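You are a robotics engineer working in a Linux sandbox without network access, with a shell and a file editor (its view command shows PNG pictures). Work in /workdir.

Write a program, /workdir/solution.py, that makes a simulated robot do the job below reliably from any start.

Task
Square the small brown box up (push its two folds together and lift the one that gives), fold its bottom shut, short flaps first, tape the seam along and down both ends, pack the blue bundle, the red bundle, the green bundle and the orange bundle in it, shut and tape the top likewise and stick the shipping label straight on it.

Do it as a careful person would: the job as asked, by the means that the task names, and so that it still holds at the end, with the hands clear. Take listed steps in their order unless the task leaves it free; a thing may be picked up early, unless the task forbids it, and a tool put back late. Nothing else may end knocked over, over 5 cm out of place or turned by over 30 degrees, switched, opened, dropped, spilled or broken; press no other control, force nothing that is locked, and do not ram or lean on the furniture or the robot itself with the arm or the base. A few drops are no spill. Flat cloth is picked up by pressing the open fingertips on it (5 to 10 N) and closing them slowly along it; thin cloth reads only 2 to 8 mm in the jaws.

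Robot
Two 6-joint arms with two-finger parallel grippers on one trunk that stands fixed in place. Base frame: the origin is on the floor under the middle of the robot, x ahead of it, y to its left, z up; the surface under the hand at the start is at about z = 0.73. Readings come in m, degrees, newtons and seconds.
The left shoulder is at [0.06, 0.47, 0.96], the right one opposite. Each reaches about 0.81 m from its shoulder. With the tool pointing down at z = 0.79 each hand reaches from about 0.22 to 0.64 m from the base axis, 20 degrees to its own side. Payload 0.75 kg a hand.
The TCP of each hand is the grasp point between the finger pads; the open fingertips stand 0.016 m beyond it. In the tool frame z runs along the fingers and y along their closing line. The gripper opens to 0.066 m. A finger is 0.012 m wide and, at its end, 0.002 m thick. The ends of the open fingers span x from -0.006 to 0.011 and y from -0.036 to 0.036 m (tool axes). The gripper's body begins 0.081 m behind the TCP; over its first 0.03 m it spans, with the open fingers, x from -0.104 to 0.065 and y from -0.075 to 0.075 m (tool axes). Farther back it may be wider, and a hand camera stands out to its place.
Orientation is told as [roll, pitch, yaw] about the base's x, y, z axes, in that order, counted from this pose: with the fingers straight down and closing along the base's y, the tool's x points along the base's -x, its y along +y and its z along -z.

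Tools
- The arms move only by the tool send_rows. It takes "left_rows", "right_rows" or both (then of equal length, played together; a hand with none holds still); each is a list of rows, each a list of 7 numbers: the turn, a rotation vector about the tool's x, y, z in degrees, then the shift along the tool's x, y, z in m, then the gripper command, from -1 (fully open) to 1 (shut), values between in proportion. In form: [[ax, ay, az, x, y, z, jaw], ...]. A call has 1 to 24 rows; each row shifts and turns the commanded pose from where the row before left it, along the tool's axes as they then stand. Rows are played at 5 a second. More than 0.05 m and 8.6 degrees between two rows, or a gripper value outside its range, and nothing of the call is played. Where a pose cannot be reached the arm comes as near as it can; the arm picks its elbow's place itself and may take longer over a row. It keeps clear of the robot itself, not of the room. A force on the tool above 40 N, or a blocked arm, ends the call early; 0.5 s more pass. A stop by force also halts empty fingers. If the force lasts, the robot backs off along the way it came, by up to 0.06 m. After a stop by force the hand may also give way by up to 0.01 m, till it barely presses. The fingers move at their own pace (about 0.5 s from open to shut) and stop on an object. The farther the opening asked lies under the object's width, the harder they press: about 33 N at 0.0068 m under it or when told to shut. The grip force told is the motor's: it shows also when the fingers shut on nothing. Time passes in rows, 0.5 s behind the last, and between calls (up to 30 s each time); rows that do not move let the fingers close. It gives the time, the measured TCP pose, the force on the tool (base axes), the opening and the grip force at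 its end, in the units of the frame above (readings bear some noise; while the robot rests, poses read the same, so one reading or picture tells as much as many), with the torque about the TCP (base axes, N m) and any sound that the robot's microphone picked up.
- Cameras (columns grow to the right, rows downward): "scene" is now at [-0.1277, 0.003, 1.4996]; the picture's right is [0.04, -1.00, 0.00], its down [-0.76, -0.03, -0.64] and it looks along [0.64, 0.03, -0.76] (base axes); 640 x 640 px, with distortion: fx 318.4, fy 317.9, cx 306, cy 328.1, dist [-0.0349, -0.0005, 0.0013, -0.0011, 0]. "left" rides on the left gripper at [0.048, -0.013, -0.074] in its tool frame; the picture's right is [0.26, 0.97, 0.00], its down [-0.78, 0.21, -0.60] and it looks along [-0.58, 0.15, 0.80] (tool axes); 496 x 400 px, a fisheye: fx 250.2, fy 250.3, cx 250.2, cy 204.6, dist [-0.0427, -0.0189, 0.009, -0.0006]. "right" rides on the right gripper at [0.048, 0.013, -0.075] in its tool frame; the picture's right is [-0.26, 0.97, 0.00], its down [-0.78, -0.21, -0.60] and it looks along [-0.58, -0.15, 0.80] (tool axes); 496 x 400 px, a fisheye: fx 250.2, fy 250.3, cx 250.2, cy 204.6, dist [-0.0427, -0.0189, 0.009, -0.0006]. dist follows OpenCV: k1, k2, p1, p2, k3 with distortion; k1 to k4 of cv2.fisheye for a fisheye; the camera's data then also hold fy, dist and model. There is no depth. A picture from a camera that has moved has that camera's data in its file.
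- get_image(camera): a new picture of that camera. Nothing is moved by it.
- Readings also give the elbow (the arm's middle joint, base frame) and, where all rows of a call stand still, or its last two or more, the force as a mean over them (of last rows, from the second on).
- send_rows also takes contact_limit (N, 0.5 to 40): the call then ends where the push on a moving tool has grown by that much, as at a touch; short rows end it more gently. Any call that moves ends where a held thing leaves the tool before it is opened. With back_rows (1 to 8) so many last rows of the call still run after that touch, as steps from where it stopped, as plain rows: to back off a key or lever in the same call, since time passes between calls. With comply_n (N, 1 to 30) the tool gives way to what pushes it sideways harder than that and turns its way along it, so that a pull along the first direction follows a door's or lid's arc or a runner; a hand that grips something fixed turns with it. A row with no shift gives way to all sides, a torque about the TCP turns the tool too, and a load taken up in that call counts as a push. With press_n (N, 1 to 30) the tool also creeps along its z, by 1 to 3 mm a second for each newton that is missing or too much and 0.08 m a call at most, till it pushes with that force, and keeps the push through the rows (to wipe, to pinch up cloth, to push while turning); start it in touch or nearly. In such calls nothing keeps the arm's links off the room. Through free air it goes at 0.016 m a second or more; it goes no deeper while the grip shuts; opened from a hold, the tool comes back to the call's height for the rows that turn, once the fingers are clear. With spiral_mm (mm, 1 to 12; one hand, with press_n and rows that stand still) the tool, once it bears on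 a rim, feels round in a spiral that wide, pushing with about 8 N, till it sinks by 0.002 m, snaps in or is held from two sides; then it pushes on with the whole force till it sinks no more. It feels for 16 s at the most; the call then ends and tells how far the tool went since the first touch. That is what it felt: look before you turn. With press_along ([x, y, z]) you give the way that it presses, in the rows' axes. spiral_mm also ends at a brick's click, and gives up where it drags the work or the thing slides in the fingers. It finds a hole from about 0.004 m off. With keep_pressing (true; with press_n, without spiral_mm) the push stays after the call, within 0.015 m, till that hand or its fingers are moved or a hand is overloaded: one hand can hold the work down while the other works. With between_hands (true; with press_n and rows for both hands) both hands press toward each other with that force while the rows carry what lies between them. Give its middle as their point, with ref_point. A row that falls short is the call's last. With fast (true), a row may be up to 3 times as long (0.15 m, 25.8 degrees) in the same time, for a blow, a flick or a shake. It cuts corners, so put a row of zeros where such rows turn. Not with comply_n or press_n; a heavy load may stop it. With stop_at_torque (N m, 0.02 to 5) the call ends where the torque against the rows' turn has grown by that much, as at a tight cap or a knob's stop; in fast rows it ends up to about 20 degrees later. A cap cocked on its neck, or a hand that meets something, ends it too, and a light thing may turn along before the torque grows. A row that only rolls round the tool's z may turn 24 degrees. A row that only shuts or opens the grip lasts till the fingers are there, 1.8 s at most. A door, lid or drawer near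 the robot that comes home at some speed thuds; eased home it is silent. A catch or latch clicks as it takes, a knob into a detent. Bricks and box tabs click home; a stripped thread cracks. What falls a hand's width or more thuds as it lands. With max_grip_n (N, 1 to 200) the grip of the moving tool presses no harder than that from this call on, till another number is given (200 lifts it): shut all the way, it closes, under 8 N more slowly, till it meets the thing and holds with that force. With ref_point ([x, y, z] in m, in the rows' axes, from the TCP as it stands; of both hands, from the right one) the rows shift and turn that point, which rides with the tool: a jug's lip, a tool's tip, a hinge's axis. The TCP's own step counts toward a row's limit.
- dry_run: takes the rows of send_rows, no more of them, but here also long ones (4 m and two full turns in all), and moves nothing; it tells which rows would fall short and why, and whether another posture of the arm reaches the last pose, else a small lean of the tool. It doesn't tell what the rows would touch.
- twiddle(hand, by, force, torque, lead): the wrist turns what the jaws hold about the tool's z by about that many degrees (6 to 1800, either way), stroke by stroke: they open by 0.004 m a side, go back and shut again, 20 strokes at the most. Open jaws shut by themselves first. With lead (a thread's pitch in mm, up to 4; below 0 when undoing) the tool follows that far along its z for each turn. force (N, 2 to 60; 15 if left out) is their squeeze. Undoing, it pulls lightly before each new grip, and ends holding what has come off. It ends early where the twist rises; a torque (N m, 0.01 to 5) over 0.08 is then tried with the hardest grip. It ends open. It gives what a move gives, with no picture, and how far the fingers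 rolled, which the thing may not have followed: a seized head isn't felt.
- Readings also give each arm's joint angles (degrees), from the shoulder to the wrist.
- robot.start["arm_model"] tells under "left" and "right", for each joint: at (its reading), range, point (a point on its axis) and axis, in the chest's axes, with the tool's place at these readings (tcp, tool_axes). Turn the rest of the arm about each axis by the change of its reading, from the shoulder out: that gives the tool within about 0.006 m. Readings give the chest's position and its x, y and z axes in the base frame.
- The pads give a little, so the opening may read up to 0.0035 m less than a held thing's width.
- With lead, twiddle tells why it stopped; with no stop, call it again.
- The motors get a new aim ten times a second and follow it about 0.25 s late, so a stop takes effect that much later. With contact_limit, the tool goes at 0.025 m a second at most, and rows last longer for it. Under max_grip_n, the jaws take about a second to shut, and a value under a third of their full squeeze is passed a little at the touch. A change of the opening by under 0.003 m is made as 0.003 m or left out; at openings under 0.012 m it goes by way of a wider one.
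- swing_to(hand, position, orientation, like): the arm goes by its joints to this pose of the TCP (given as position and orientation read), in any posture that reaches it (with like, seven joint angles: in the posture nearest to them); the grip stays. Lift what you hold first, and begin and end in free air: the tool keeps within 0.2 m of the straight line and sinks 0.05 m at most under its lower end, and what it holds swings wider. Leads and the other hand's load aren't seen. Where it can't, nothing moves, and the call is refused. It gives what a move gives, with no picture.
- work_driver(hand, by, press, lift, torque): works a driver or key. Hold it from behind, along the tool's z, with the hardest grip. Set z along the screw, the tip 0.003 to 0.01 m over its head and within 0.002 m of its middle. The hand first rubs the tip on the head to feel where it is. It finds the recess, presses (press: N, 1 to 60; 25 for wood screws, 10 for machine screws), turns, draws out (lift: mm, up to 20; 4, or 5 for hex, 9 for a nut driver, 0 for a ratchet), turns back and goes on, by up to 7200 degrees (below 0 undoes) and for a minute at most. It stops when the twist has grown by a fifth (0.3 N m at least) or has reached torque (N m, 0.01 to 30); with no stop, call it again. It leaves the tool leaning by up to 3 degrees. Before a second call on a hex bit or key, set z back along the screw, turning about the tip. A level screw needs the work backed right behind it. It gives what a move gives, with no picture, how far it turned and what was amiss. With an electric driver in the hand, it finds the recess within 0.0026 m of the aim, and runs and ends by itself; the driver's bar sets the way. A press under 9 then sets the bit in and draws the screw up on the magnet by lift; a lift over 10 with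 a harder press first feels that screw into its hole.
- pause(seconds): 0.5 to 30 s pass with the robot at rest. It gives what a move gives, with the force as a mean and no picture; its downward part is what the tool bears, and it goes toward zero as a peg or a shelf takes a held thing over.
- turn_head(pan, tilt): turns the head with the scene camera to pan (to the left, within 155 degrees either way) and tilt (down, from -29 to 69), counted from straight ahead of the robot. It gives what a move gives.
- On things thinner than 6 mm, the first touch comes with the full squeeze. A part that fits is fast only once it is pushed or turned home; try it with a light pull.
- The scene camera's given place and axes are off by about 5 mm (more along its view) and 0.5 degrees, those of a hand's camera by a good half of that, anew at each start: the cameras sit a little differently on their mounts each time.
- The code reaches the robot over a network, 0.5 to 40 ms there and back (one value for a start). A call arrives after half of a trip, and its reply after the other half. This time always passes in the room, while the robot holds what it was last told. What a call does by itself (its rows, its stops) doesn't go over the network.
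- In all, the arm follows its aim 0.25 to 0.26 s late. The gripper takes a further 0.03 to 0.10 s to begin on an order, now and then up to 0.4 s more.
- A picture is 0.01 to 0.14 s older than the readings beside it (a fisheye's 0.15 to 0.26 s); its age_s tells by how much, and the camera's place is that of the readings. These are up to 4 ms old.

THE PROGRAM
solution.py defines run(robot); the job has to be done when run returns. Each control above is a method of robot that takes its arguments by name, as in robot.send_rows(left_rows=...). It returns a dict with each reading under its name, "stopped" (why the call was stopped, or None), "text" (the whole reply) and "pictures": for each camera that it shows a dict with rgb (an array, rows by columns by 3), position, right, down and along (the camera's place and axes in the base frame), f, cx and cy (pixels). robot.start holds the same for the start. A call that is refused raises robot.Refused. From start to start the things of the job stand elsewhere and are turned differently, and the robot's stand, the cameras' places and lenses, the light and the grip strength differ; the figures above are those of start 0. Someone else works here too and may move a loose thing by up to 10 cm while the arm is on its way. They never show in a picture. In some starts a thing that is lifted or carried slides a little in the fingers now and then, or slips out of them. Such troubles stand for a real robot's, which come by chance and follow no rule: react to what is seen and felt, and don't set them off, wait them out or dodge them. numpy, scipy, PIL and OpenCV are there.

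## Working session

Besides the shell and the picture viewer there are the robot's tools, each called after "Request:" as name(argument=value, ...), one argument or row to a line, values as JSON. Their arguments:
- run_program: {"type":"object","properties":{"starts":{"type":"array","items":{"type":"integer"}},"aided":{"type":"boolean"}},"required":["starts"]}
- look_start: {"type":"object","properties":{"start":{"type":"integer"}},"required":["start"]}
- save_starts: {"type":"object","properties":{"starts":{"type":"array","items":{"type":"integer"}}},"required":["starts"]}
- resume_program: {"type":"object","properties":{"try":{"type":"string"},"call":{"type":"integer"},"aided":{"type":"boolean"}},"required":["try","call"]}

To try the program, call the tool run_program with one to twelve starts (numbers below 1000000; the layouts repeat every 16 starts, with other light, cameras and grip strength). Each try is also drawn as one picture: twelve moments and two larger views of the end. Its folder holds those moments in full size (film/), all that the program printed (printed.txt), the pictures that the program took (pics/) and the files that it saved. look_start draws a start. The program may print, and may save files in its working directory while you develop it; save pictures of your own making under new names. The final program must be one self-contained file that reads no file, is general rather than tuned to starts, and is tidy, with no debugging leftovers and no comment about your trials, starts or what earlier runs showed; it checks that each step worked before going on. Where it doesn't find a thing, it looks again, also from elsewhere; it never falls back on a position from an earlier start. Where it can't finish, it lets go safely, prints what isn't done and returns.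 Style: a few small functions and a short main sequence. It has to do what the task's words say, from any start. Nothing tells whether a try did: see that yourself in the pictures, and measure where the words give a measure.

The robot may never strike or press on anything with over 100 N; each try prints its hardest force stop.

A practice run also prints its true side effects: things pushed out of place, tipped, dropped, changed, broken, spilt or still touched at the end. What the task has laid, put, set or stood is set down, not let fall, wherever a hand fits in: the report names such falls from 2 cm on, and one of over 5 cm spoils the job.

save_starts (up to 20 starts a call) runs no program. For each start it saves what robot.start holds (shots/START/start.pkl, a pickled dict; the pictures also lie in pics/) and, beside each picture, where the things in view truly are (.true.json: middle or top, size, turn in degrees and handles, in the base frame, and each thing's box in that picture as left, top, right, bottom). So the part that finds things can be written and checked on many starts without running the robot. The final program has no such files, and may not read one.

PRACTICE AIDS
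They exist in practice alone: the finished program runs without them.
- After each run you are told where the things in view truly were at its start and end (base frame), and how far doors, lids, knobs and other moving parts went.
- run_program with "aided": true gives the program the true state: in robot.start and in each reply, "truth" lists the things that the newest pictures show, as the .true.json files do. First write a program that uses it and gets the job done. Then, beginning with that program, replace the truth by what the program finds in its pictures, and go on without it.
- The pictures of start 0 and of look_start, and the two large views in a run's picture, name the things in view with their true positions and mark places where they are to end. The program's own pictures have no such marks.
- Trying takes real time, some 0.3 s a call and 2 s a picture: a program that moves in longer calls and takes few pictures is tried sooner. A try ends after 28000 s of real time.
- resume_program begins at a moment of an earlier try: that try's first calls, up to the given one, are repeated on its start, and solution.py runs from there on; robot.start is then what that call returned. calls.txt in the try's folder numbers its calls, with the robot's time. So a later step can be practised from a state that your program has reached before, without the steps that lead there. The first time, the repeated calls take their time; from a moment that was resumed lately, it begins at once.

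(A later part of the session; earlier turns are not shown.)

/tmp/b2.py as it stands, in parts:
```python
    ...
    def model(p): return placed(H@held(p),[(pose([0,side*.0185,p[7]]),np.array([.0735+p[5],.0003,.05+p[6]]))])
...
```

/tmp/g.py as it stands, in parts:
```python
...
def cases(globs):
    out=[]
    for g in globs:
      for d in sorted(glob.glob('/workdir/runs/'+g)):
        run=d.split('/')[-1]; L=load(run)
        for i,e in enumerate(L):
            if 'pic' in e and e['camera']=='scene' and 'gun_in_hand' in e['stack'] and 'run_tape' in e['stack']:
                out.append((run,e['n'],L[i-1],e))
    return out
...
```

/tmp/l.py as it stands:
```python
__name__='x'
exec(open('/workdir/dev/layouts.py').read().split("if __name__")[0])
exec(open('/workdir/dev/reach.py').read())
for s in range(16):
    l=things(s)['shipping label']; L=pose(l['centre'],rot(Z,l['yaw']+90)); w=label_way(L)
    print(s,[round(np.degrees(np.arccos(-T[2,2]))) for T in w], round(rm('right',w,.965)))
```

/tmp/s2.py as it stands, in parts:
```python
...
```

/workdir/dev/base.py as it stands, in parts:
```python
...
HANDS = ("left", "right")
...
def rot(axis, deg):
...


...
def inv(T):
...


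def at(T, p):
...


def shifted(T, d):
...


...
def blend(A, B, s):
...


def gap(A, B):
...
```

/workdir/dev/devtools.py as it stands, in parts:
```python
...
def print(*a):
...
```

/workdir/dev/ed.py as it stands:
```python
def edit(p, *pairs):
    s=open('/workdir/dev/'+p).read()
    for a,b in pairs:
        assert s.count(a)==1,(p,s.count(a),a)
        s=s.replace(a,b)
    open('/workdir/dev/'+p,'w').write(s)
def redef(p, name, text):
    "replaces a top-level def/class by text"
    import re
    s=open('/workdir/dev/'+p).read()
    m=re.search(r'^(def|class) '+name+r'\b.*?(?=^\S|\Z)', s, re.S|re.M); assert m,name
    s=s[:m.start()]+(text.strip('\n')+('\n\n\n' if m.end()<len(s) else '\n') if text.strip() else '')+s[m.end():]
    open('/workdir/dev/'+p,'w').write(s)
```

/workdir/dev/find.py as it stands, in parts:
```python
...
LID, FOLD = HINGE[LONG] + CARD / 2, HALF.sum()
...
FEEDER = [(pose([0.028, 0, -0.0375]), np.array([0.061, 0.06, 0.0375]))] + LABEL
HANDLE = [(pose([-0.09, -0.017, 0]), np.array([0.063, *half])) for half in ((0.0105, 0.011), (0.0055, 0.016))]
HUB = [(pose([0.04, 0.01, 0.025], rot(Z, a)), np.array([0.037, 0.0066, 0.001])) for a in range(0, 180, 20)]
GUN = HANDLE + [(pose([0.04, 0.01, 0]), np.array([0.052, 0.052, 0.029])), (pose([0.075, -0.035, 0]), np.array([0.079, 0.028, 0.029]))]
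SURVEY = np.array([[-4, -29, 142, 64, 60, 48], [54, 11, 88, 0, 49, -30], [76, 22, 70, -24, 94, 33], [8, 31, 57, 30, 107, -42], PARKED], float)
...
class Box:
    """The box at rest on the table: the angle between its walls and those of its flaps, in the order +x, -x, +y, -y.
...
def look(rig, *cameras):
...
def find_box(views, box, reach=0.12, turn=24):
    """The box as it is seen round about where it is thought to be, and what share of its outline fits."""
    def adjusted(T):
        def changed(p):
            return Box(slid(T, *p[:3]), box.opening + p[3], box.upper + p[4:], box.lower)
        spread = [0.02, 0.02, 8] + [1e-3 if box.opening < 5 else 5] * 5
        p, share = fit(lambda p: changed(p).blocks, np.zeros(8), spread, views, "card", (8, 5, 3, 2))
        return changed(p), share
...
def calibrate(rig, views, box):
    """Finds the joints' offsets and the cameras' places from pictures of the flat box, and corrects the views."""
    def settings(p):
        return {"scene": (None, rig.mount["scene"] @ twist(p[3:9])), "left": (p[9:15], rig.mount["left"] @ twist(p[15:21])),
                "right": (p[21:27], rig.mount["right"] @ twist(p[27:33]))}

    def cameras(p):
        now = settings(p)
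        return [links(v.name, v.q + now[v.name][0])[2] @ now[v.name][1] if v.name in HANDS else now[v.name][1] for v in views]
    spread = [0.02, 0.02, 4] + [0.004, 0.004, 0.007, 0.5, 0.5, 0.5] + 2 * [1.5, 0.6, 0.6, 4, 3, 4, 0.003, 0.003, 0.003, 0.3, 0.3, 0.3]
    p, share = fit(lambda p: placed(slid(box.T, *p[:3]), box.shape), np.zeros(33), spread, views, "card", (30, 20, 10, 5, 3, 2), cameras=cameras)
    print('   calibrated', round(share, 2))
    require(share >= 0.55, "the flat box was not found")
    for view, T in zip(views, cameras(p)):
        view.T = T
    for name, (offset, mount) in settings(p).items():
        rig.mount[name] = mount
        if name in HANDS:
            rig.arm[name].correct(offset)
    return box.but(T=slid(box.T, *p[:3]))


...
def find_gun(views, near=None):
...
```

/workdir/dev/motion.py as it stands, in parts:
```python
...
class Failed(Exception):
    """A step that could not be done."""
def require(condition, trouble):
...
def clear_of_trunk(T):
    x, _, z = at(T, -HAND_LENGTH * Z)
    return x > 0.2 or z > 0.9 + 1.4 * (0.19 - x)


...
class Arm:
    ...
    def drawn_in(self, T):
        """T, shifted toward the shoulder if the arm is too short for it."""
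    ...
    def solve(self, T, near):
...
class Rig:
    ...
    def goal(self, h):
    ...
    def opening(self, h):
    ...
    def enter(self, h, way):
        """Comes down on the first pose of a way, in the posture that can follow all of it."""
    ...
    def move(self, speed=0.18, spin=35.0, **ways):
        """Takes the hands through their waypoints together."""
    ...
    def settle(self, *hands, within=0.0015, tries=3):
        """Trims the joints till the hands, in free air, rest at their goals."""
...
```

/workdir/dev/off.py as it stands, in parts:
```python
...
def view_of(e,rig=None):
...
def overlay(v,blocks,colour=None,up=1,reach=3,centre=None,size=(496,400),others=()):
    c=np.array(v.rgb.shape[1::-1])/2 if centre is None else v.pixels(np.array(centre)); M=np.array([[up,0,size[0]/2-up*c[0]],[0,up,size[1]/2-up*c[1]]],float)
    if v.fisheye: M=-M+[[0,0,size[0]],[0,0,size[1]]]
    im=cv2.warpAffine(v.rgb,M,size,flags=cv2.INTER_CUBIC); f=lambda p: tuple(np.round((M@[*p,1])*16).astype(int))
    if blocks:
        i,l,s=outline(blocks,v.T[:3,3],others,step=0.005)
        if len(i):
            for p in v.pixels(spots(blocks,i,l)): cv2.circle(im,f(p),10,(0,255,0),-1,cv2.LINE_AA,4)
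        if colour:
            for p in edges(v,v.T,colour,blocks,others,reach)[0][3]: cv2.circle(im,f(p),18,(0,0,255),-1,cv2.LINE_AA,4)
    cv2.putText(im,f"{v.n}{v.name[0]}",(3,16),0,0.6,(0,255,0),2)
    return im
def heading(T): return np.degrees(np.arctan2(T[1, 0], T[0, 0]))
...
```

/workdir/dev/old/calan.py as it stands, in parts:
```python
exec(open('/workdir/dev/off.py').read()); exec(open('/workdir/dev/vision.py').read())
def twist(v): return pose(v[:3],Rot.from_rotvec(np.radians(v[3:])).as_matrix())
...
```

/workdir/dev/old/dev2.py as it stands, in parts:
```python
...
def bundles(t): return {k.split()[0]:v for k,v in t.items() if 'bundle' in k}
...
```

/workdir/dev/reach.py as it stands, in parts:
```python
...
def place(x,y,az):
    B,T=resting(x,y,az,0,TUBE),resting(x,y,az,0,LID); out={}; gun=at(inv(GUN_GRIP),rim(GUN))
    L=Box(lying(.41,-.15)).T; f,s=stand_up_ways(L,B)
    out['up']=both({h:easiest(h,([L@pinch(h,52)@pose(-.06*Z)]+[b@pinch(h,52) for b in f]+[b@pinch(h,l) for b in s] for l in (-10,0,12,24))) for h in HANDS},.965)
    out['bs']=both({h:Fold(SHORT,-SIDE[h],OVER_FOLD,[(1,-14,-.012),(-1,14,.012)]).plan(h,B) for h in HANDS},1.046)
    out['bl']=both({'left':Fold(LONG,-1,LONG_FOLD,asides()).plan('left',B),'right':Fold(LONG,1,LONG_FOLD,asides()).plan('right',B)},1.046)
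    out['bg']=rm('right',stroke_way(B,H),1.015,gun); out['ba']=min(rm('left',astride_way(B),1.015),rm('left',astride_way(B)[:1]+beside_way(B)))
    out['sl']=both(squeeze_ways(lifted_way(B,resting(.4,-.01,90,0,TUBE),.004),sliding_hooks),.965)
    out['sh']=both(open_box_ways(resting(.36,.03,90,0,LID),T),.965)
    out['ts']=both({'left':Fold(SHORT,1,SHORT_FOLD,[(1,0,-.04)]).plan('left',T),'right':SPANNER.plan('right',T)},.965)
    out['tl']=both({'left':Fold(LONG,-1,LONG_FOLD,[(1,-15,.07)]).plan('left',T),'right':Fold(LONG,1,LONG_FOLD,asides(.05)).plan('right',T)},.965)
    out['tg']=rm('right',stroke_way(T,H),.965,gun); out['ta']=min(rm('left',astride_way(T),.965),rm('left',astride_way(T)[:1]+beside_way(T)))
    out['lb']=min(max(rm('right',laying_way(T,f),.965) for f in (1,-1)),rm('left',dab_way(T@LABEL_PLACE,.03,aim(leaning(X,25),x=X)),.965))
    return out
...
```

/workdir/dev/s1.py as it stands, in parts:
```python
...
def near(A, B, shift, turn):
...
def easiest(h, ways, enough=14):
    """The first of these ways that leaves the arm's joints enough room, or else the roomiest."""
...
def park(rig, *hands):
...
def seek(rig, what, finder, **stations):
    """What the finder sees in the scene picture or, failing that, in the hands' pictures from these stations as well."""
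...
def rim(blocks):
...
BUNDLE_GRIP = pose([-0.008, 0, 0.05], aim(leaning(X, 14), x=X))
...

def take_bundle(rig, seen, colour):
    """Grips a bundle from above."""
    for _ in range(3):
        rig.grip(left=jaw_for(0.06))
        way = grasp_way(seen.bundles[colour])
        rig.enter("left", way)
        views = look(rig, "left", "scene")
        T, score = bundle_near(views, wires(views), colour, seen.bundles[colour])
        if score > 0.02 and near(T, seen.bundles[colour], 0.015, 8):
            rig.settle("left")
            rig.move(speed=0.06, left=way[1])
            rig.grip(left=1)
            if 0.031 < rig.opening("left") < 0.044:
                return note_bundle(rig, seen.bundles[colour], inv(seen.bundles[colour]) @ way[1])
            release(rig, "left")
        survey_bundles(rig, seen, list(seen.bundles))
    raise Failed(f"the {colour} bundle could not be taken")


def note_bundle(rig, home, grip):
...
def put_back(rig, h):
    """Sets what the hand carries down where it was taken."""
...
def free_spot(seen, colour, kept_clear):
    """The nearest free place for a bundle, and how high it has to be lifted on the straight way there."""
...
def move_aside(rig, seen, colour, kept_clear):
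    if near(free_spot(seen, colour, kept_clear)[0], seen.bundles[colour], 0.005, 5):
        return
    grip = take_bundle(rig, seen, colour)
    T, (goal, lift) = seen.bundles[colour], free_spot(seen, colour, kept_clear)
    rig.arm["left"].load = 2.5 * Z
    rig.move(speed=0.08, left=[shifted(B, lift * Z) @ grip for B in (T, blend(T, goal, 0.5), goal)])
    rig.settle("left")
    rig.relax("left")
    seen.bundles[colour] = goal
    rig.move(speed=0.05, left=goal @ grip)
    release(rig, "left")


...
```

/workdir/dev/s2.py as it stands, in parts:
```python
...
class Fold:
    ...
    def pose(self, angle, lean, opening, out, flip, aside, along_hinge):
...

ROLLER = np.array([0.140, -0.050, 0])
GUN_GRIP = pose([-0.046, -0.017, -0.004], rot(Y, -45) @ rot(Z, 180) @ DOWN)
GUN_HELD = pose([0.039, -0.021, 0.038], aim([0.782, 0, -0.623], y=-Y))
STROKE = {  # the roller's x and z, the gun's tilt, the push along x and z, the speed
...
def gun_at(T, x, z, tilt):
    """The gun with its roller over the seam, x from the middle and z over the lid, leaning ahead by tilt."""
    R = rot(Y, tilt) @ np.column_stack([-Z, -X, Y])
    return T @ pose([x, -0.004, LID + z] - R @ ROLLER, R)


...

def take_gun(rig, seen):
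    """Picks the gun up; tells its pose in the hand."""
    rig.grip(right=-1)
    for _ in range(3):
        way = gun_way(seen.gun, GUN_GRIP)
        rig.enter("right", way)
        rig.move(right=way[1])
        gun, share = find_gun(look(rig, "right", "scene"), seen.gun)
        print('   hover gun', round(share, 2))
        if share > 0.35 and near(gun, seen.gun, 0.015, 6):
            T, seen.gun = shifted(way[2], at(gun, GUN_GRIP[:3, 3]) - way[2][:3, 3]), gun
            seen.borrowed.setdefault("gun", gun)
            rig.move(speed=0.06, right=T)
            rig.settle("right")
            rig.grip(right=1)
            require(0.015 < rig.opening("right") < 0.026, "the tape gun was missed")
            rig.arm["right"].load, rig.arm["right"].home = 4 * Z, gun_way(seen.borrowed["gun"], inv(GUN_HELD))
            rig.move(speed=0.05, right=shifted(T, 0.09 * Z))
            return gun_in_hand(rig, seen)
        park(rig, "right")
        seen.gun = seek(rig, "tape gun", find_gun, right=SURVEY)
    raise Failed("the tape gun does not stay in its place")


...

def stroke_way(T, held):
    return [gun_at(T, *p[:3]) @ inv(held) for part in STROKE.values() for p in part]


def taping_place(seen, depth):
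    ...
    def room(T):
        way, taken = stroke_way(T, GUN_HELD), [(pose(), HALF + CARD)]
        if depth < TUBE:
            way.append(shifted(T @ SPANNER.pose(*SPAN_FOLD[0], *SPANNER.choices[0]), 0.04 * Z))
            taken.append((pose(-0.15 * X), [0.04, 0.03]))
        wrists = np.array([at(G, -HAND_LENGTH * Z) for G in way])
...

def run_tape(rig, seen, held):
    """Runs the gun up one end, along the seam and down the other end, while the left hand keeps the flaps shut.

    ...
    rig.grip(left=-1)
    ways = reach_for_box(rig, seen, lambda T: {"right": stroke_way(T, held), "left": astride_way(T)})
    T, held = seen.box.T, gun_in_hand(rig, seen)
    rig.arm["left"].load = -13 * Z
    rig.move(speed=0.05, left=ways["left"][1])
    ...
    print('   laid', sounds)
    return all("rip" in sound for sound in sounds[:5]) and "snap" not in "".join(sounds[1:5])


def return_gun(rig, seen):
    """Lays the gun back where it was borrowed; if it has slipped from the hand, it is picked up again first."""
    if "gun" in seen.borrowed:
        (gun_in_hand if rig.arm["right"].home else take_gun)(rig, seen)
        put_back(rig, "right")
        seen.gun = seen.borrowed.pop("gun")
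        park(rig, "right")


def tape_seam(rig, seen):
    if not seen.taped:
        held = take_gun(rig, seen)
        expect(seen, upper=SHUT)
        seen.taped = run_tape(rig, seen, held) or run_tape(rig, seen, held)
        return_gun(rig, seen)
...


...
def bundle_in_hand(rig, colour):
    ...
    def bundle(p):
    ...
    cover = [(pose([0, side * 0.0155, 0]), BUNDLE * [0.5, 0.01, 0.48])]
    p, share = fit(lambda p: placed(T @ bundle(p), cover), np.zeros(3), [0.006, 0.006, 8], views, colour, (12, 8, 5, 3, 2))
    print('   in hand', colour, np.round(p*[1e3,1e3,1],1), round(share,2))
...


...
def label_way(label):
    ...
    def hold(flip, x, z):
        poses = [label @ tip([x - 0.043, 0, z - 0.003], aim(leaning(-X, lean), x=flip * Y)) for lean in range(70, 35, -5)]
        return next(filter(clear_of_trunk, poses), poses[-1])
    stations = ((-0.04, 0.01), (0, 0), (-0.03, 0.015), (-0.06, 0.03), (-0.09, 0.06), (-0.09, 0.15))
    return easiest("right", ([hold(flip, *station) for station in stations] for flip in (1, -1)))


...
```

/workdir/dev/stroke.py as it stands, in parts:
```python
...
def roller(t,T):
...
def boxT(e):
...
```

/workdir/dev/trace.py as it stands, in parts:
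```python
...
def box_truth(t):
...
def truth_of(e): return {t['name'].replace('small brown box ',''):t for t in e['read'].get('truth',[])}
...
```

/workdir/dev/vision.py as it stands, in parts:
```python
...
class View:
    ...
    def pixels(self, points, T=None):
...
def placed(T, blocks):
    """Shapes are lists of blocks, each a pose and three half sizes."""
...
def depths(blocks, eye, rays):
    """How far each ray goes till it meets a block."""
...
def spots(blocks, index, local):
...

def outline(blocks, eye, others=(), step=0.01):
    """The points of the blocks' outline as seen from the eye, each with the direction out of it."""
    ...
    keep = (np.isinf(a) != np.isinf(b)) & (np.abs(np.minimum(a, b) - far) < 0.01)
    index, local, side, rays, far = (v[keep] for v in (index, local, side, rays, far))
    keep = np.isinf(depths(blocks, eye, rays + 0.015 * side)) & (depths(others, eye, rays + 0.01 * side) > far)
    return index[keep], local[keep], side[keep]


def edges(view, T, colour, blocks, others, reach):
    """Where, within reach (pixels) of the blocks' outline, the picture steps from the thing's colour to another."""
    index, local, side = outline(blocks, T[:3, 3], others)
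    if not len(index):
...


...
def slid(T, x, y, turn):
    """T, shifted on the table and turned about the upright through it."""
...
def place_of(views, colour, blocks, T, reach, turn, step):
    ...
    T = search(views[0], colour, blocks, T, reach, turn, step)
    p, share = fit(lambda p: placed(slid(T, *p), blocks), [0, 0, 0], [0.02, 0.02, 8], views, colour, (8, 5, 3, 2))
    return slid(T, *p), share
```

```bash
cd /workdir && grep -n "others" dev/vision.py dev/find.py dev/s1.py dev/s2.py | cut -c1-140; cat > /tmp/e.py <<'EOF'
exec(open('/workdir/dev/ed.py').read())
edit('vision.py',
 ("def outline(blocks, eye, others=(), step=0.01):","def outline(blocks, eye, step=0.01):"),
 ("""    index, local, side, rays, far = (v[keep] for v in (index, local, side, rays, far))
    keep = np.isinf(depths(blocks, eye, rays + 0.015 * side)) & (depths(others, eye, rays + 0.01 * side) > far)
""","""    keep[keep] = np.isinf(depths(blocks, eye, (rays + 0.015 * side)[keep]))
"""),
 ("def edges(view, T, colour, blocks, others, reach):","def edges(view, T, colour, blocks, reach):"),
 ("outline(blocks, T[:3, 3], others)","outline(blocks, T[:3, 3])"),
 ('lambda p: placed(slid(T, *p), blocks), [0, 0, 0], [0.02, 0.02, 8], views, colour, (8, 5, 3, 2))','lambda p: {colour: placed(slid(T, *p), blocks)}, [0.02, 0.02, 8], views, (8, 5, 3, 2))'))
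redef('vision.py','fit','''
def fit(model, spread, views, reaches, cameras=None):
    """Adjusts a model's numbers till the outlines of its colours lie on the pictures' edges; also tells what share of them does."""
    names, count = sorted({view.name for view in views}), len(spread)
    p = guess = np.r_[np.zeros(count), [0.4] * len(names)]
    spread = np.r_[spread, [0.5] * len(names)]

    def sights(p):
        parts, places = model(p[:count]), cameras(p[:count]) if cameras else [view.T for view in views]
        return [(view, T, *part) for view, T in zip(views, places) for part in parts.items()]

    def misses(p):
        bleed = dict(zip(names, p[count:]))
        return np.concatenate([((view.pixels(spots(blocks, index, local), T) - target) * normal).sum(axis=1) - bleed[view.name]
                               for (view, T, _, blocks), (index, local, normal, target) in zip(sights(p), found)])
    for reach in reaches:
        found, shown = zip(*(edges(*sight, reach) for sight in sights(p)))
        r = misses(p)
        J = np.column_stack([(misses(p + 0.01 * d) - r) / 0.01 for d in np.diag(spread)])
        for _ in range(3):
            w = 1 / (1 + (4 * r / reach) ** 2) / (0.5 * reach) ** 2
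            p = p - spread * np.linalg.solve(J.T @ (w[:, None] * J) + np.eye(len(p)), J.T @ (w * r) + (p - guess) / spread)
            r = misses(p)
    slack = np.concatenate([np.full(len(index), 2.0 if view.fisheye else 1.0) for (view, *_), (index, *_) in zip(sights(p), found)])
    return p[:count], np.exp(-(r / slack) ** 2).sum() / max(sum(shown), 25)
''')
edit('find.py',
 ('fit(lambda p: changed(p).blocks, np.zeros(8), spread, views, "card", (8, 5, 3, 2))','fit(lambda p: {"card": changed(p).blocks}, spread, views, (8, 5, 3, 2))'),
 ('fit(lambda p: placed(slid(box.T, *p[:3]), box.shape), np.zeros(33), spread, views, "card", (30, 20, 10, 5, 3, 2), cameras=cameras)','fit(lambda p: {"card": placed(slid(box.T, *p[:3]), box.shape)}, spread, views, (30, 20, 10, 5, 3, 2), cameras)'),
 ('''HANDLE = [(pose([-0.09, -0.017, 0]), np.array([0.063, *half])) for half in ((0.0105, 0.011), (0.0055, 0.016))]
HUB = [(pose([0.04, 0.01, 0.025], rot(Z, a)), np.array([0.037, 0.0066, 0.001])) for a in range(0, 180, 20)]
''','''HANDLE = [(pose([-0.088, -0.017, 0.002]), np.array([0.065, *half])) for half in ((0.0105, 0.011), (0.0055, 0.016))]
HUB, ROLL = ([(pose([0.04, 0.011, z], rot(Z, a)), np.array([r, 0.177 * r, half])) for a in range(0, 180, 20)]
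             for z, r, half in ((0.025, 0.036, 0.001), (0, 0.054, 0.024)))
'''))
edit('s2.py',
 ('fit(lambda p: placed(T @ bundle(p), cover), np.zeros(3), [0.006, 0.006, 8], views, colour, (12, 8, 5, 3, 2))','fit(lambda p: {colour: placed(T @ bundle(p), cover)}, [0.006, 0.006, 8], views, (12, 8, 5, 3, 2))'),
 ("GUN_HELD = pose([0.039, -0.021, 0.038]","GUN_HELD = pose([0.035, -0.017, 0.038]"),
 ("pose([x, -0.004, LID + z] - R @ ROLLER, R)","pose([x, -0.002, LID + z] - R @ ROLLER, R)"))
edit('off.py',("outline(blocks,v.T[:3,3],others,step=0.005)","outline(blocks,v.T[:3,3],step=0.005)"),("edges(v,v.T,colour,blocks,others,reach)","edges(v,v.T,colour,blocks,reach)"))
EOF
python3 /tmp/e.py; cat > /tmp/g4.py <<'EOF'
exec(open('/tmp/g.py').read())
E=[]
for run,n,a,b in C:
    v=view_of(b); B=boxT(b); box=pickle.loads(b['seen'])['box']; box=Box(box['T'],box['opening'],box['upper'],box['lower'])
    new,share=find_box([v],box,0.03,6)
    f=lambda T: np.r_[(inv(B)@T)[:2,3]*1000,heading(inv(B)@T)]
    E.append(np.r_[f(box.T),f(new.T),box.opening,new.opening,box_truth(truth_of(b))[1],share])
    print(run[9:],n,E[-1].round(1))
print(np.mean(E,0).round(1),np.std(E,0).round(1))
EOF
python3 /tmp/g4.py | awk 'NR%2==0'
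```

```text
dev/vision.py:94:def outline(blocks, eye, others=(), step=0.01):
dev/vision.py:105:    keep = np.isinf(depths(blocks, eye, rays + 0.015 * side)) & (depths(others, eye, rays + 0.01 * side) > far)
dev/vision.py:109:def edges(view, T, colour, blocks, others, reach):
dev/vision.py:111:    index, local, side = outline(blocks, T[:3, 3], others)
dev/vision.py:134:def fit(model, guess, spread, views, colour, reaches, others=(), cameras=None):
dev/vision.py:147:        found, shown = zip(*(edges(view, T, colour, blocks, others, reach) for view, T in zip(views, cameras(p[:count]))))
dev/s1.py:187:    others = [(B, BUNDLE / 2) for name, B in seen.bundles.items() if name != colour]
dev/s1.py:191:        room = [spacing(points, others + [(level(seen.box.T), [0.143, FOLD])]) for points in way]
dev/s1.py:193:        lack = np.sum(np.maximum([0.032 - spacing(way[-1], others), 0.015 - room[-1], 0.003 - spacing(way[-1], kept_clear),
19 408 [ 0.3 -1.7  0.5  0.1 -1.8  1.1 87.1 87.1 87.7  0.7]
19 533 [-0.1 -1.5  0.4 -0.6 -1.7  0.7 87.2 87.4 87.7  0.7]
23 358 [-0.7 -3.1  0.3 -0.6 -3.1  0.3 89.6 89.5 89.9  0.8]
24 351 [ 5.   3.6 -0.2  5.   3.6 -0.1 91.1 91.  91.5  0.6]
24 939 [ 5.2  4.7 -0.1  5.1  4.7 -0.2 89.2 89.4 90.8  0.7]
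25 801 [-2.  -1.7  0.8 -2.2 -1.7  0.7 91.5 91.6 88.1  0.8]
28 407 [-0.  -2.1  0.4 -0.2 -2.   0.6 87.8 87.8 88.5  0.6]
28 964 [ 0.5 -1.7  0.5  0.5 -1.5  0.5 91.8 92.  87.9  0.8]
32 396 [ 8.3  9.  -1.9  6.8  4.6 -0.4 89.6 89.4 89.8  0.7]
35 339 [-2.8 -2.2  0.6 -2.6 -2.   0.5 87.5 87.5 87.7  0.8]
42 335 [ 3.  -0.2  0.5  3.3  0.3  0.5 87.4 87.5 87.9  0.7]
45 317 [ 1.3 -4.4  0.2  1.3 -4.4  0.3 88.2 88.1 88.5  0.7]
45 885 [ 1.5 -3.7  0.4  1.4 -3.7  0.4 91.5 91.6 88.4  0.8]
45 1044 [ 1.  -3.4  0.3  0.8 -3.4  0.2 91.5 91.7 88.3  0.8]
45 1200 [ 1.3 -3.8  0.2  1.1 -3.8  0.2 91.6 91.6 88.2  0.8]
46 376 [-0.6  3.5 -0.7 -0.6  3.7 -0.7 87.2 87.2 87.7  0.8]
[ 1.  -0.6  0.2  0.9 -0.7  0.3 89.6 89.6 88.7  0.7] [2.9 3.4 0.5 2.8 3.1 0.4 1.8 1.8 1.1 0.1]
```

```bash
cd /workdir && cat > /tmp/e.py <<'EOF'
exec(open('/workdir/dev/ed.py').read())
redef('s2.py','gun_way','''
def gun_way(gun):
    """The right hand's way down to the lying gun; it comes in nearly level, to keep the wrist bent."""
    def way(turn):
        T = gun @ pose(GUN_GRIP[:3, 3], rot(Z, turn) @ GUN_GRIP[:3, :3])
        return [pose(T[:3, 3] + height * Z, rot(gun[:3, 1], -pitch) @ T[:3, :3]) for height, pitch in ((0.21, 30), (0.08, 0), (0, 0))]
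    return easiest("right", map(way, (0, 3, -3, 6, -6)), 4)
''')
redef('s2.py','take_gun','''
def take_gun(rig, seen):
    """Picks the gun up by its handle."""
    arm = rig.arm["right"]
    rig.grip(right=-1)
    for _ in range(3):
        way = gun_way(seen.gun)
        rig.enter("right", way)
        rig.move(right=way[1])
        gun, share = find_gun(look(rig, "right", "scene"), seen.gun)
        print('   hover gun', round(share, 2))
        if share > 0.35 and near(gun, seen.gun, 0.015, 6):
            T, seen.gun = shifted(way[2], at(gun, GUN_GRIP[:3, 3]) - way[2][:3, 3]), gun
            rig.move(speed=0.06, right=T)
            rig.settle("right")
            rig.grip(right=1)
            require(0.015 < rig.opening("right") < 0.026, "the tape gun was missed")
            arm.load, arm.held, arm.home = 4 * Z, at(GUN_HELD, rim(GUN)), gun_way(seen.borrowed.setdefault("gun", gun))
            return rig.move(speed=0.05, right=shifted(T, 0.09 * Z))
        park(rig, "right")
        seen.gun = seek(rig, "tape gun", find_gun, right=SURVEY)
    raise Failed("the tape gun does not stay in its place")
''')
redef('s2.py','gun_in_hand','''
def gun_in_hand(rig, views):
    """The gun's pose from the right hand; the hand and its camera may be a little off their places."""
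    def gun(p):
        turned_in_grip = pose(GUN_GRIP[:3, 3], rot(Z, p[9])) @ pose(-GUN_GRIP[:3, 3])
        return shifted(T, p[:3]) @ pose([p[6], 0, p[7]], rot(Y, p[8])) @ GUN_HELD @ turned_in_grip

    def cameras(p):
        return [shifted(view.T, p[:3] + p[3:6]) if view.name in HANDS else view.T for view in views]
    T = rig.pose("right")
    p, share = fit(lambda p: {"red": placed(gun(p), HANDLE + HUB), "orange": placed(gun(p), ROLL)},
                   [0.003] * 6 + [0.006, 0.006, 5, 3], views, (30, 20, 10, 5, 3, 2), cameras)
    print('gun', rig.n, np.round(p*([1e3]*8+[1,1]),1), round(share,2))
    require(share > 0.3 and near(gun(p), T @ GUN_HELD, 0.03, 14), "the tape gun has slid in the fingers")
    return inv(T) @ gun(p)
''')
redef('s2.py','return_gun','''
def return_gun(rig, seen):
    """Lays the gun back where it was borrowed; if it has slipped from the hand, it is picked up again first."""
    if "gun" in seen.borrowed:
        if not rig.arm["right"].home:
            take_gun(rig, seen)
        put_back(rig, "right")
        seen.gun = seen.borrowed.pop("gun")
        park(rig, "right")
''')
edit('s2.py',
 ("def stroke_way(T, held):\n    return [gun_at(T, *p[:3]) @ inv(held)","def stroke_way(T):\n    return [gun_at(T, *p[:3]) @ inv(GUN_HELD)"),
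 ("stroke_way(T, GUN_HELD), [","stroke_way(T), ["),
 ("def run_tape(rig, seen, held):","def run_tape(rig, seen):"),
 ('{"right": stroke_way(T, held), "left"','{"right": stroke_way(T), "left"'),
 ("    T, held = seen.box.T, gun_in_hand(rig, seen)\n",'    views = look(rig, "scene", "right")\n    T, held = find_box(views[:1], seen.box)[0].T, gun_in_hand(rig, views)\n'),
 ('return all("rip" in sound for sound in sounds[:5]) and','return all("rip" in sound for sound in (sounds[0], sounds[2], sounds[3], sounds[4] + sounds[5])) and'),
 ("        held = take_gun(rig, seen)\n","        take_gun(rig, seen)\n"),
 ("run_tape(rig, seen, held) or run_tape(rig, seen, held)","run_tape(rig, seen) or run_tape(rig, seen)"))
edit('reach.py',("stroke_way(B,H)","stroke_way(B)"),("stroke_way(T,H)","stroke_way(T)"))
edit('s1.py',
 ('''    grip = take_bundle(rig, seen, colour)
    T, (goal, lift) = seen.bundles[colour], free_spot(seen, colour, kept_clear)
    rig.arm["left"].load = 2.5 * Z
    rig.move(speed=0.08, left=[shifted(B, lift * Z) @ grip for B in (T, blend(T, goal, 0.5), goal)])
''','''    take_bundle(rig, seen, colour)
    T, (goal, lift) = seen.bundles[colour], free_spot(seen, colour, kept_clear)
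    grip = slid(pose(), 0, 0, 180 * (rig.goal("left")[:3, 0] @ T[:3, 0] < 0)) @ BUNDLE_GRIP
    way = [shifted(G, lift * Z) for G in (rig.goal("left"), goal @ grip)]
    rig.arm["left"].load = 2.5 * Z
    rig.move(speed=0.08, left=[way[0], rig.arm["left"].drawn_in(blend(*way, 0.5)), way[1]])
'''),
 ("                return note_bundle(rig, seen.bundles[colour], inv(seen.bundles[colour]) @ way[1])","                return note_bundle(rig, seen.bundles[colour], inv(seen.bundles[colour]) @ way[1])"))
EOF
python3 /tmp/e.py; cat > /tmp/g5.py <<'EOF'
exec(open('/tmp/g.py').read())
E=[]; print_=print; print=lambda *a: S.append(a[-1]); S=[]
for run,n,a,b in C:
    views=[view_of(b),view_of(a)]; rig=views[0].rig; rig.n=n; B=boxT(b); box=pickle.loads(b['seen'])['box']; box=Box(box['T'],box['opening'],box['upper'],box['lower'])
    T=find_box(views[:1],box)[0].T; G=rig.pose('right')@gun_in_hand(rig,views)
    E.append(np.r_[(roller(truth_of(b),B)[0]-(at(inv(T)@G,ROLLER)-[0,0,LID]))*1000,np.array(gap(G,rig.pose('right')@GUN_HELD))*[1e3,1]])
print_(np.mean(E,0).round(1),np.std(E,0).round(1),np.min(E,0).round(1),np.max(E,0).round(1),min(S),max(S))
EOF
python3 /tmp/g5.py; python3 dev/trace.py 084_start46 552 560 -t b -d 3 | cut -c1-230;  python3 dev/trace.py 084_start46 314 324 -t g -d 3 | cut -c1-200; python3 dev/trace.py 084_start35 634 644 -t b -d 3 | cut -c1-230; python3 dev/trace.py 084_start35 900 908 -t lq -d 3 | cut -c1-230
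```

```text
[-3.2  0.7 -1.5  5.6  2.3] [1.7 1.8 1.4 1.8 1.9] [-6.1 -4.5 -5.7  2.6  0.1] [ 0.8  3.8  0.6 10.9  7. ] 0.41 0.66
== 084_start46 1047 calls 1252.2 s
552 pack/take_bundle/settle box[356 32 792] az88 th88 b1 f1 L[1 1 2] bl[282 252 780]y73 re[424 307 780]y-76 gr[525 255 780]y-72 or[612 282 780]y-87
553 pack/take_bundle/settle box[356 32 792] az88 th88 b1 f1 L[1 1 2] bl[282 252 780]y73 re[424 307 780]y-76 gr[525 255 780]y-72 or[612 282 780]y-87
554 pack/take_bundle box[356 32 792] az88 th88 b1 f1 L[1 1 1] bl[282 252 780]y73 re[424 307 780]y-76 gr[525 255 780]y-72 or[612 282 780]y-87
557 pack/_played box[356 32 792] az88 th88 b1 f1 L[1 3 0] bl[286 253 810]y72t1 re[424 307 780]y-76 gr[525 255 780]y-72 or[612 282 780]y-87
== 084_start46 1047 calls 1252.2 s
314 tape_seam/take_gun box[378 -91 874] az149 th88 f53 r90 R[-2 1 -3] re[446 -542 845]y5t1
323 let_go/release box[378 -91 874] az149 th88 f53 r90 R[-1 -0 -2] re[400 -574 759]y20
== 084_start35 1031 calls 1268.1 s
634 pack/take_bundle/settle box[358 29 792] az88 th88 f1 r-1 L[-2 -1 -2] bl[353 -61 787]y-1 re[357 -24 787]y-1 gr[360 101 787]y180 or[636 353 780]y-141
635 pack/take_bundle/settle box[358 29 792] az88 th88 f1 r-1 L[1 3 -4] bl[353 -61 787]y-1 re[357 -24 787]y-1 gr[360 101 787]y180 or[636 353 780]y-141
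636 pack/take_bundle/settle box[358 29 792] az88 th88 f1 r-1 L[1 3 6] bl[353 -61 787]y-1 re[357 -24 787]y-1 gr[360 101 787]y180 or[636 353 780]y-141
637 pack/take_bundle box[358 29 792] az88 th88 f1 r-1 L[-1 -1 3] bl[353 -61 787]y-1 re[357 -24 787]y-1 gr[360 101 787]y180 or[636 353 780]y-141
640 pack/_played box[358 29 792] az88 th88 f1 r-1 L[0 0 0] bl[353 -61 787]y-1 re[357 -24 787]y-1 gr[360 101 787]y180 or[638 355 780]y-138
643 let_go/release box[358 29 792] az88 th88 f1 r-1 L[-0 -0 -3] bl[353 -61 787]y-1 re[357 -24 787]y-1 gr[360 101 787]y180 or[638 355 780]y-138
== 084_start35 1031 calls 1268.1 s
904 stick_label/take_label/enter box[383 -61 792] az151 th88 b90 l90 r90 R[0 0 0]q[  71   17  137  -78   52 -123] sh[391 -267 805]y-105
907 let_go/release box[383 -61 792] az151 th88 b90 f90 l90 r90 R[-2 -0 -4]q[  71    9  137  -72   55 -134] sh[391 -267 805]y-105
```

```bash
cd /workdir && cat > /tmp/e.py <<'EOF'
exec(open('/workdir/dev/ed.py').read())
edit('s2.py',("ROLLER = np.array([0.140, -0.050, 0])","ROLLER = np.array([0.142, -0.047, 0])"),
 ("stations = ((-0.04, 0.01), (0, 0),","stations = ((-0.035, 0.01), (0, 0),"),("for lean in range(70, 35, -5)]","for lean in range(70, 30, -5)]"))
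edit('motion.py',("z > 0.9 + 1.4 * (0.19 - x)","z > 0.92 + 1.5 * (0.19 - x)"))
EOF
python3 /tmp/e.py; python3 /tmp/l.py | head -6; cat dev/fake.py | head -60; dev/build.sh base motion vision find s1 s2 main devtools t3 && python3 -m pyflakes solution.py 2>&1 | head
```

```text
0 [60, 70, 60, 55, 55, 70] 13
1 [70, 70, 70, 70, 70, 70] 21
2 [70, 70, 70, 70, 70, 70] 21
3 [45, 50, 45, 40, 40, 55] 30
4 [70, 70, 70, 60, 60, 70] 28
5 [70, 70, 70, 65, 60, 70] 28
# kinematic dry run of solution.py: python3 dev/fake.py [run n | start]
import sys, os, pickle, glob, runpy, copy, numpy as np
os.makedirs('/tmp/fake',exist_ok=True); os.chdir('/tmp/fake')
for f in ('out.txt','log.pkl'):
    if os.path.exists(f): os.remove(f)
G=runpy.run_path('/workdir/solution.py')
class Fake:
    class Refused(Exception): pass
    def __init__(s):
        if len(sys.argv)>2:
            f=open(glob.glob(f'/workdir/runs/{sys.argv[1]}*/log.pkl')[0],'rb'); s.pics={}; seen={'red tape gun':dict(name='red tape gun',centre=[.45,-.493,.759],yaw=5,tilt=0,handles=[[.36,-.5,.759]])}
            while True:
                e=pickle.load(f)
                if 'pic' in e: s.pics[e['camera']]=e['pic']
                for t in e['read'].get('truth',[]):
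                    if 'box' not in t['name']: seen[t['name']]=t
                if e['n']==int(sys.argv[2]): break
            s.start=dict(e['read']); s.start['truth']=[t for t in s.start['truth'] if 'box' in t['name']]+list(seen.values()); s.T={h:e['arm'][h]['told'] for h in G['HANDS']}
            s.pics={**pickle.load(open('/workdir/shots/1/start.pkl','rb'))['pictures'],**s.pics}
        else:
            import json
            s.start=pickle.load(open(f'/workdir/shots/{sys.argv[1]}/start.pkl','rb')); s.pics=s.start['pictures']
            d=json.load(open(glob.glob(f'/workdir/shots/{sys.argv[1]}/pics/*scene.true.json')[0])); s.start['truth']=d if isinstance(d,list) else d['things']
            s.T={h:G['pose'](s.start[h+'_position'],G['rpy'](s.start[h+'_orientation'])) for h in G['HANDS']}
        s.r=dict(s.start); s.t=0; s.calls=0
    def out(s):
        s.calls+=1
        for h,T in s.T.items():
            s.r[h+'_position']=T[:3,3].tolist(); s.r[h+'_orientation']=G['angles'](T[:3,:3]).tolist()
        return {**s.r,'stopped':None,'text':'','pictures':s.pics}
    def joints(s,h,near):
        P=G['postures'](h,s.T[h])
        if not P: print('UNREACHABLE',s.calls,h,s.T[h][:3,3]); return
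        q=min(P,key=lambda q:np.abs(q-near).sum()); L=G['LIMITS']
        if (q<L[:,0]).any() or (q>L[:,1]).any(): print('LIMIT',s.calls,h,np.round(q))
        s.r[h+'_joint angles']=np.insert(q,2,0).tolist(); return q
    def send_rows(s,**a):
        for h in s.T:
            for row in a.get(h+'_rows',[]):
                if np.linalg.norm(row[:3])>8.6 and not (abs(row[0])+abs(row[1])<1e-6) or np.linalg.norm(row[3:6])>0.05: print('LONG ROW',s.calls,h,np.round(row,3))
                s.T[h]=s.T[h]@G['pose'](row[3:6],G['Rot'].from_rotvec(np.radians(row[:3])).as_matrix())
                q0=np.delete(s.r[h+'_joint angles'],2); q=s.joints(h,q0)
                if q is not None and np.abs(q-q0).max()>25: print('JUMP',s.calls,h,np.round(q0),np.round(q))
                s.r[h+'_opening']=0.033*(1-row[6])
        s.t+=0.5+0.2*max(len(a.get(h+'_rows',[])) for h in s.T)
        return s.out()
    def swing_to(s,hand,position,orientation,like):
        s.T[hand]=G['pose'](position,G['rpy'](orientation)); s.joints(hand,np.delete(like,2)); s.t+=2; return s.out()
    def get_image(s,camera): return s.out()
    def dry_run(s,**a): return {'text':'','stopped':None}
    def pause(s,seconds): s.t+=seconds; return s.out()
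    def turn_head(s,pan,tilt): return s.out()
f=Fake(); G['run'](f); print('dry ok: calls',f.calls,'time',round(f.t))
python3.13: No module named pyflakes
```

```bash
cd /workdir && cat > dev/lint.py <<'EOF'
# undefined and unused global names of solution.py
import symtable, builtins, sys
src=open(sys.argv[1] if len(sys.argv)>1 else '/workdir/solution.py').read(); top=symtable.symtable(src,'s','exec')
defined={s.get_name() for s in top.get_symbols() if s.is_assigned() or s.is_imported() or s.is_namespace()}; used=set()
def walk(t):
    for s in t.get_symbols():
        if s.is_referenced() and (s.is_global() or t is top):
            used.add(s.get_name())
            if s.get_name() not in defined and not hasattr(builtins,s.get_name()): print('UNDEFINED',s.get_name(),'in',t.get_name())
        if t is not top and t.get_type()=='function' and s.is_local() and not s.is_referenced() and not s.get_name().startswith(('_','.')) and not any(s.get_name() in c.get_identifiers() for c in t.get_children()): print('unused local',s.get_name(),'in',t.get_name())
    for c in t.get_children(): walk(c)
walk(top); print('unused:',sorted(defined-used))
EOF
python3 dev/lint.py
```

```text
unused local s in postures
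unused local a in postures
unused local b in postures
unused local g in postures
unused local h in branch
unused local jaws in play
unused local first in play
unused local where in move
unused local within in settle
unused local g in lambda
unused local r in lambda
unused local g in lambda
unused local T in placed
unused local parts in sights
unused local bleed in misses
unused local z in genexpr
unused local r in genexpr
unused local half in genexpr
unused local now in cameras
unused local rough in find_bundles
unused local height in rise
unused local views in finder
unused local home in note_bundle
unused local lift in move_aside
unused local holds in planner
unused local places in planner
unused local height in hook_folds
unused local T in lambda
unused local grips in carry
unused local lean in genexpr
unused local lift in lifted_way
unused local choices in squeeze_ways
unused local along_hinge in asides
unused local choice in genexpr
unused local T in lambda
unused local T in way
unused local p in cameras
unused local T in astride_way
unused local R in way
unused local T in stroke_way
unused local flip in hold
unused local x in hold
unused local z in hold
unused local flip in genexpr
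unused local label in dab_way
unused local x in dab_way
unused local R in dab_way
unused: ['resume', 'run', 'time']
```

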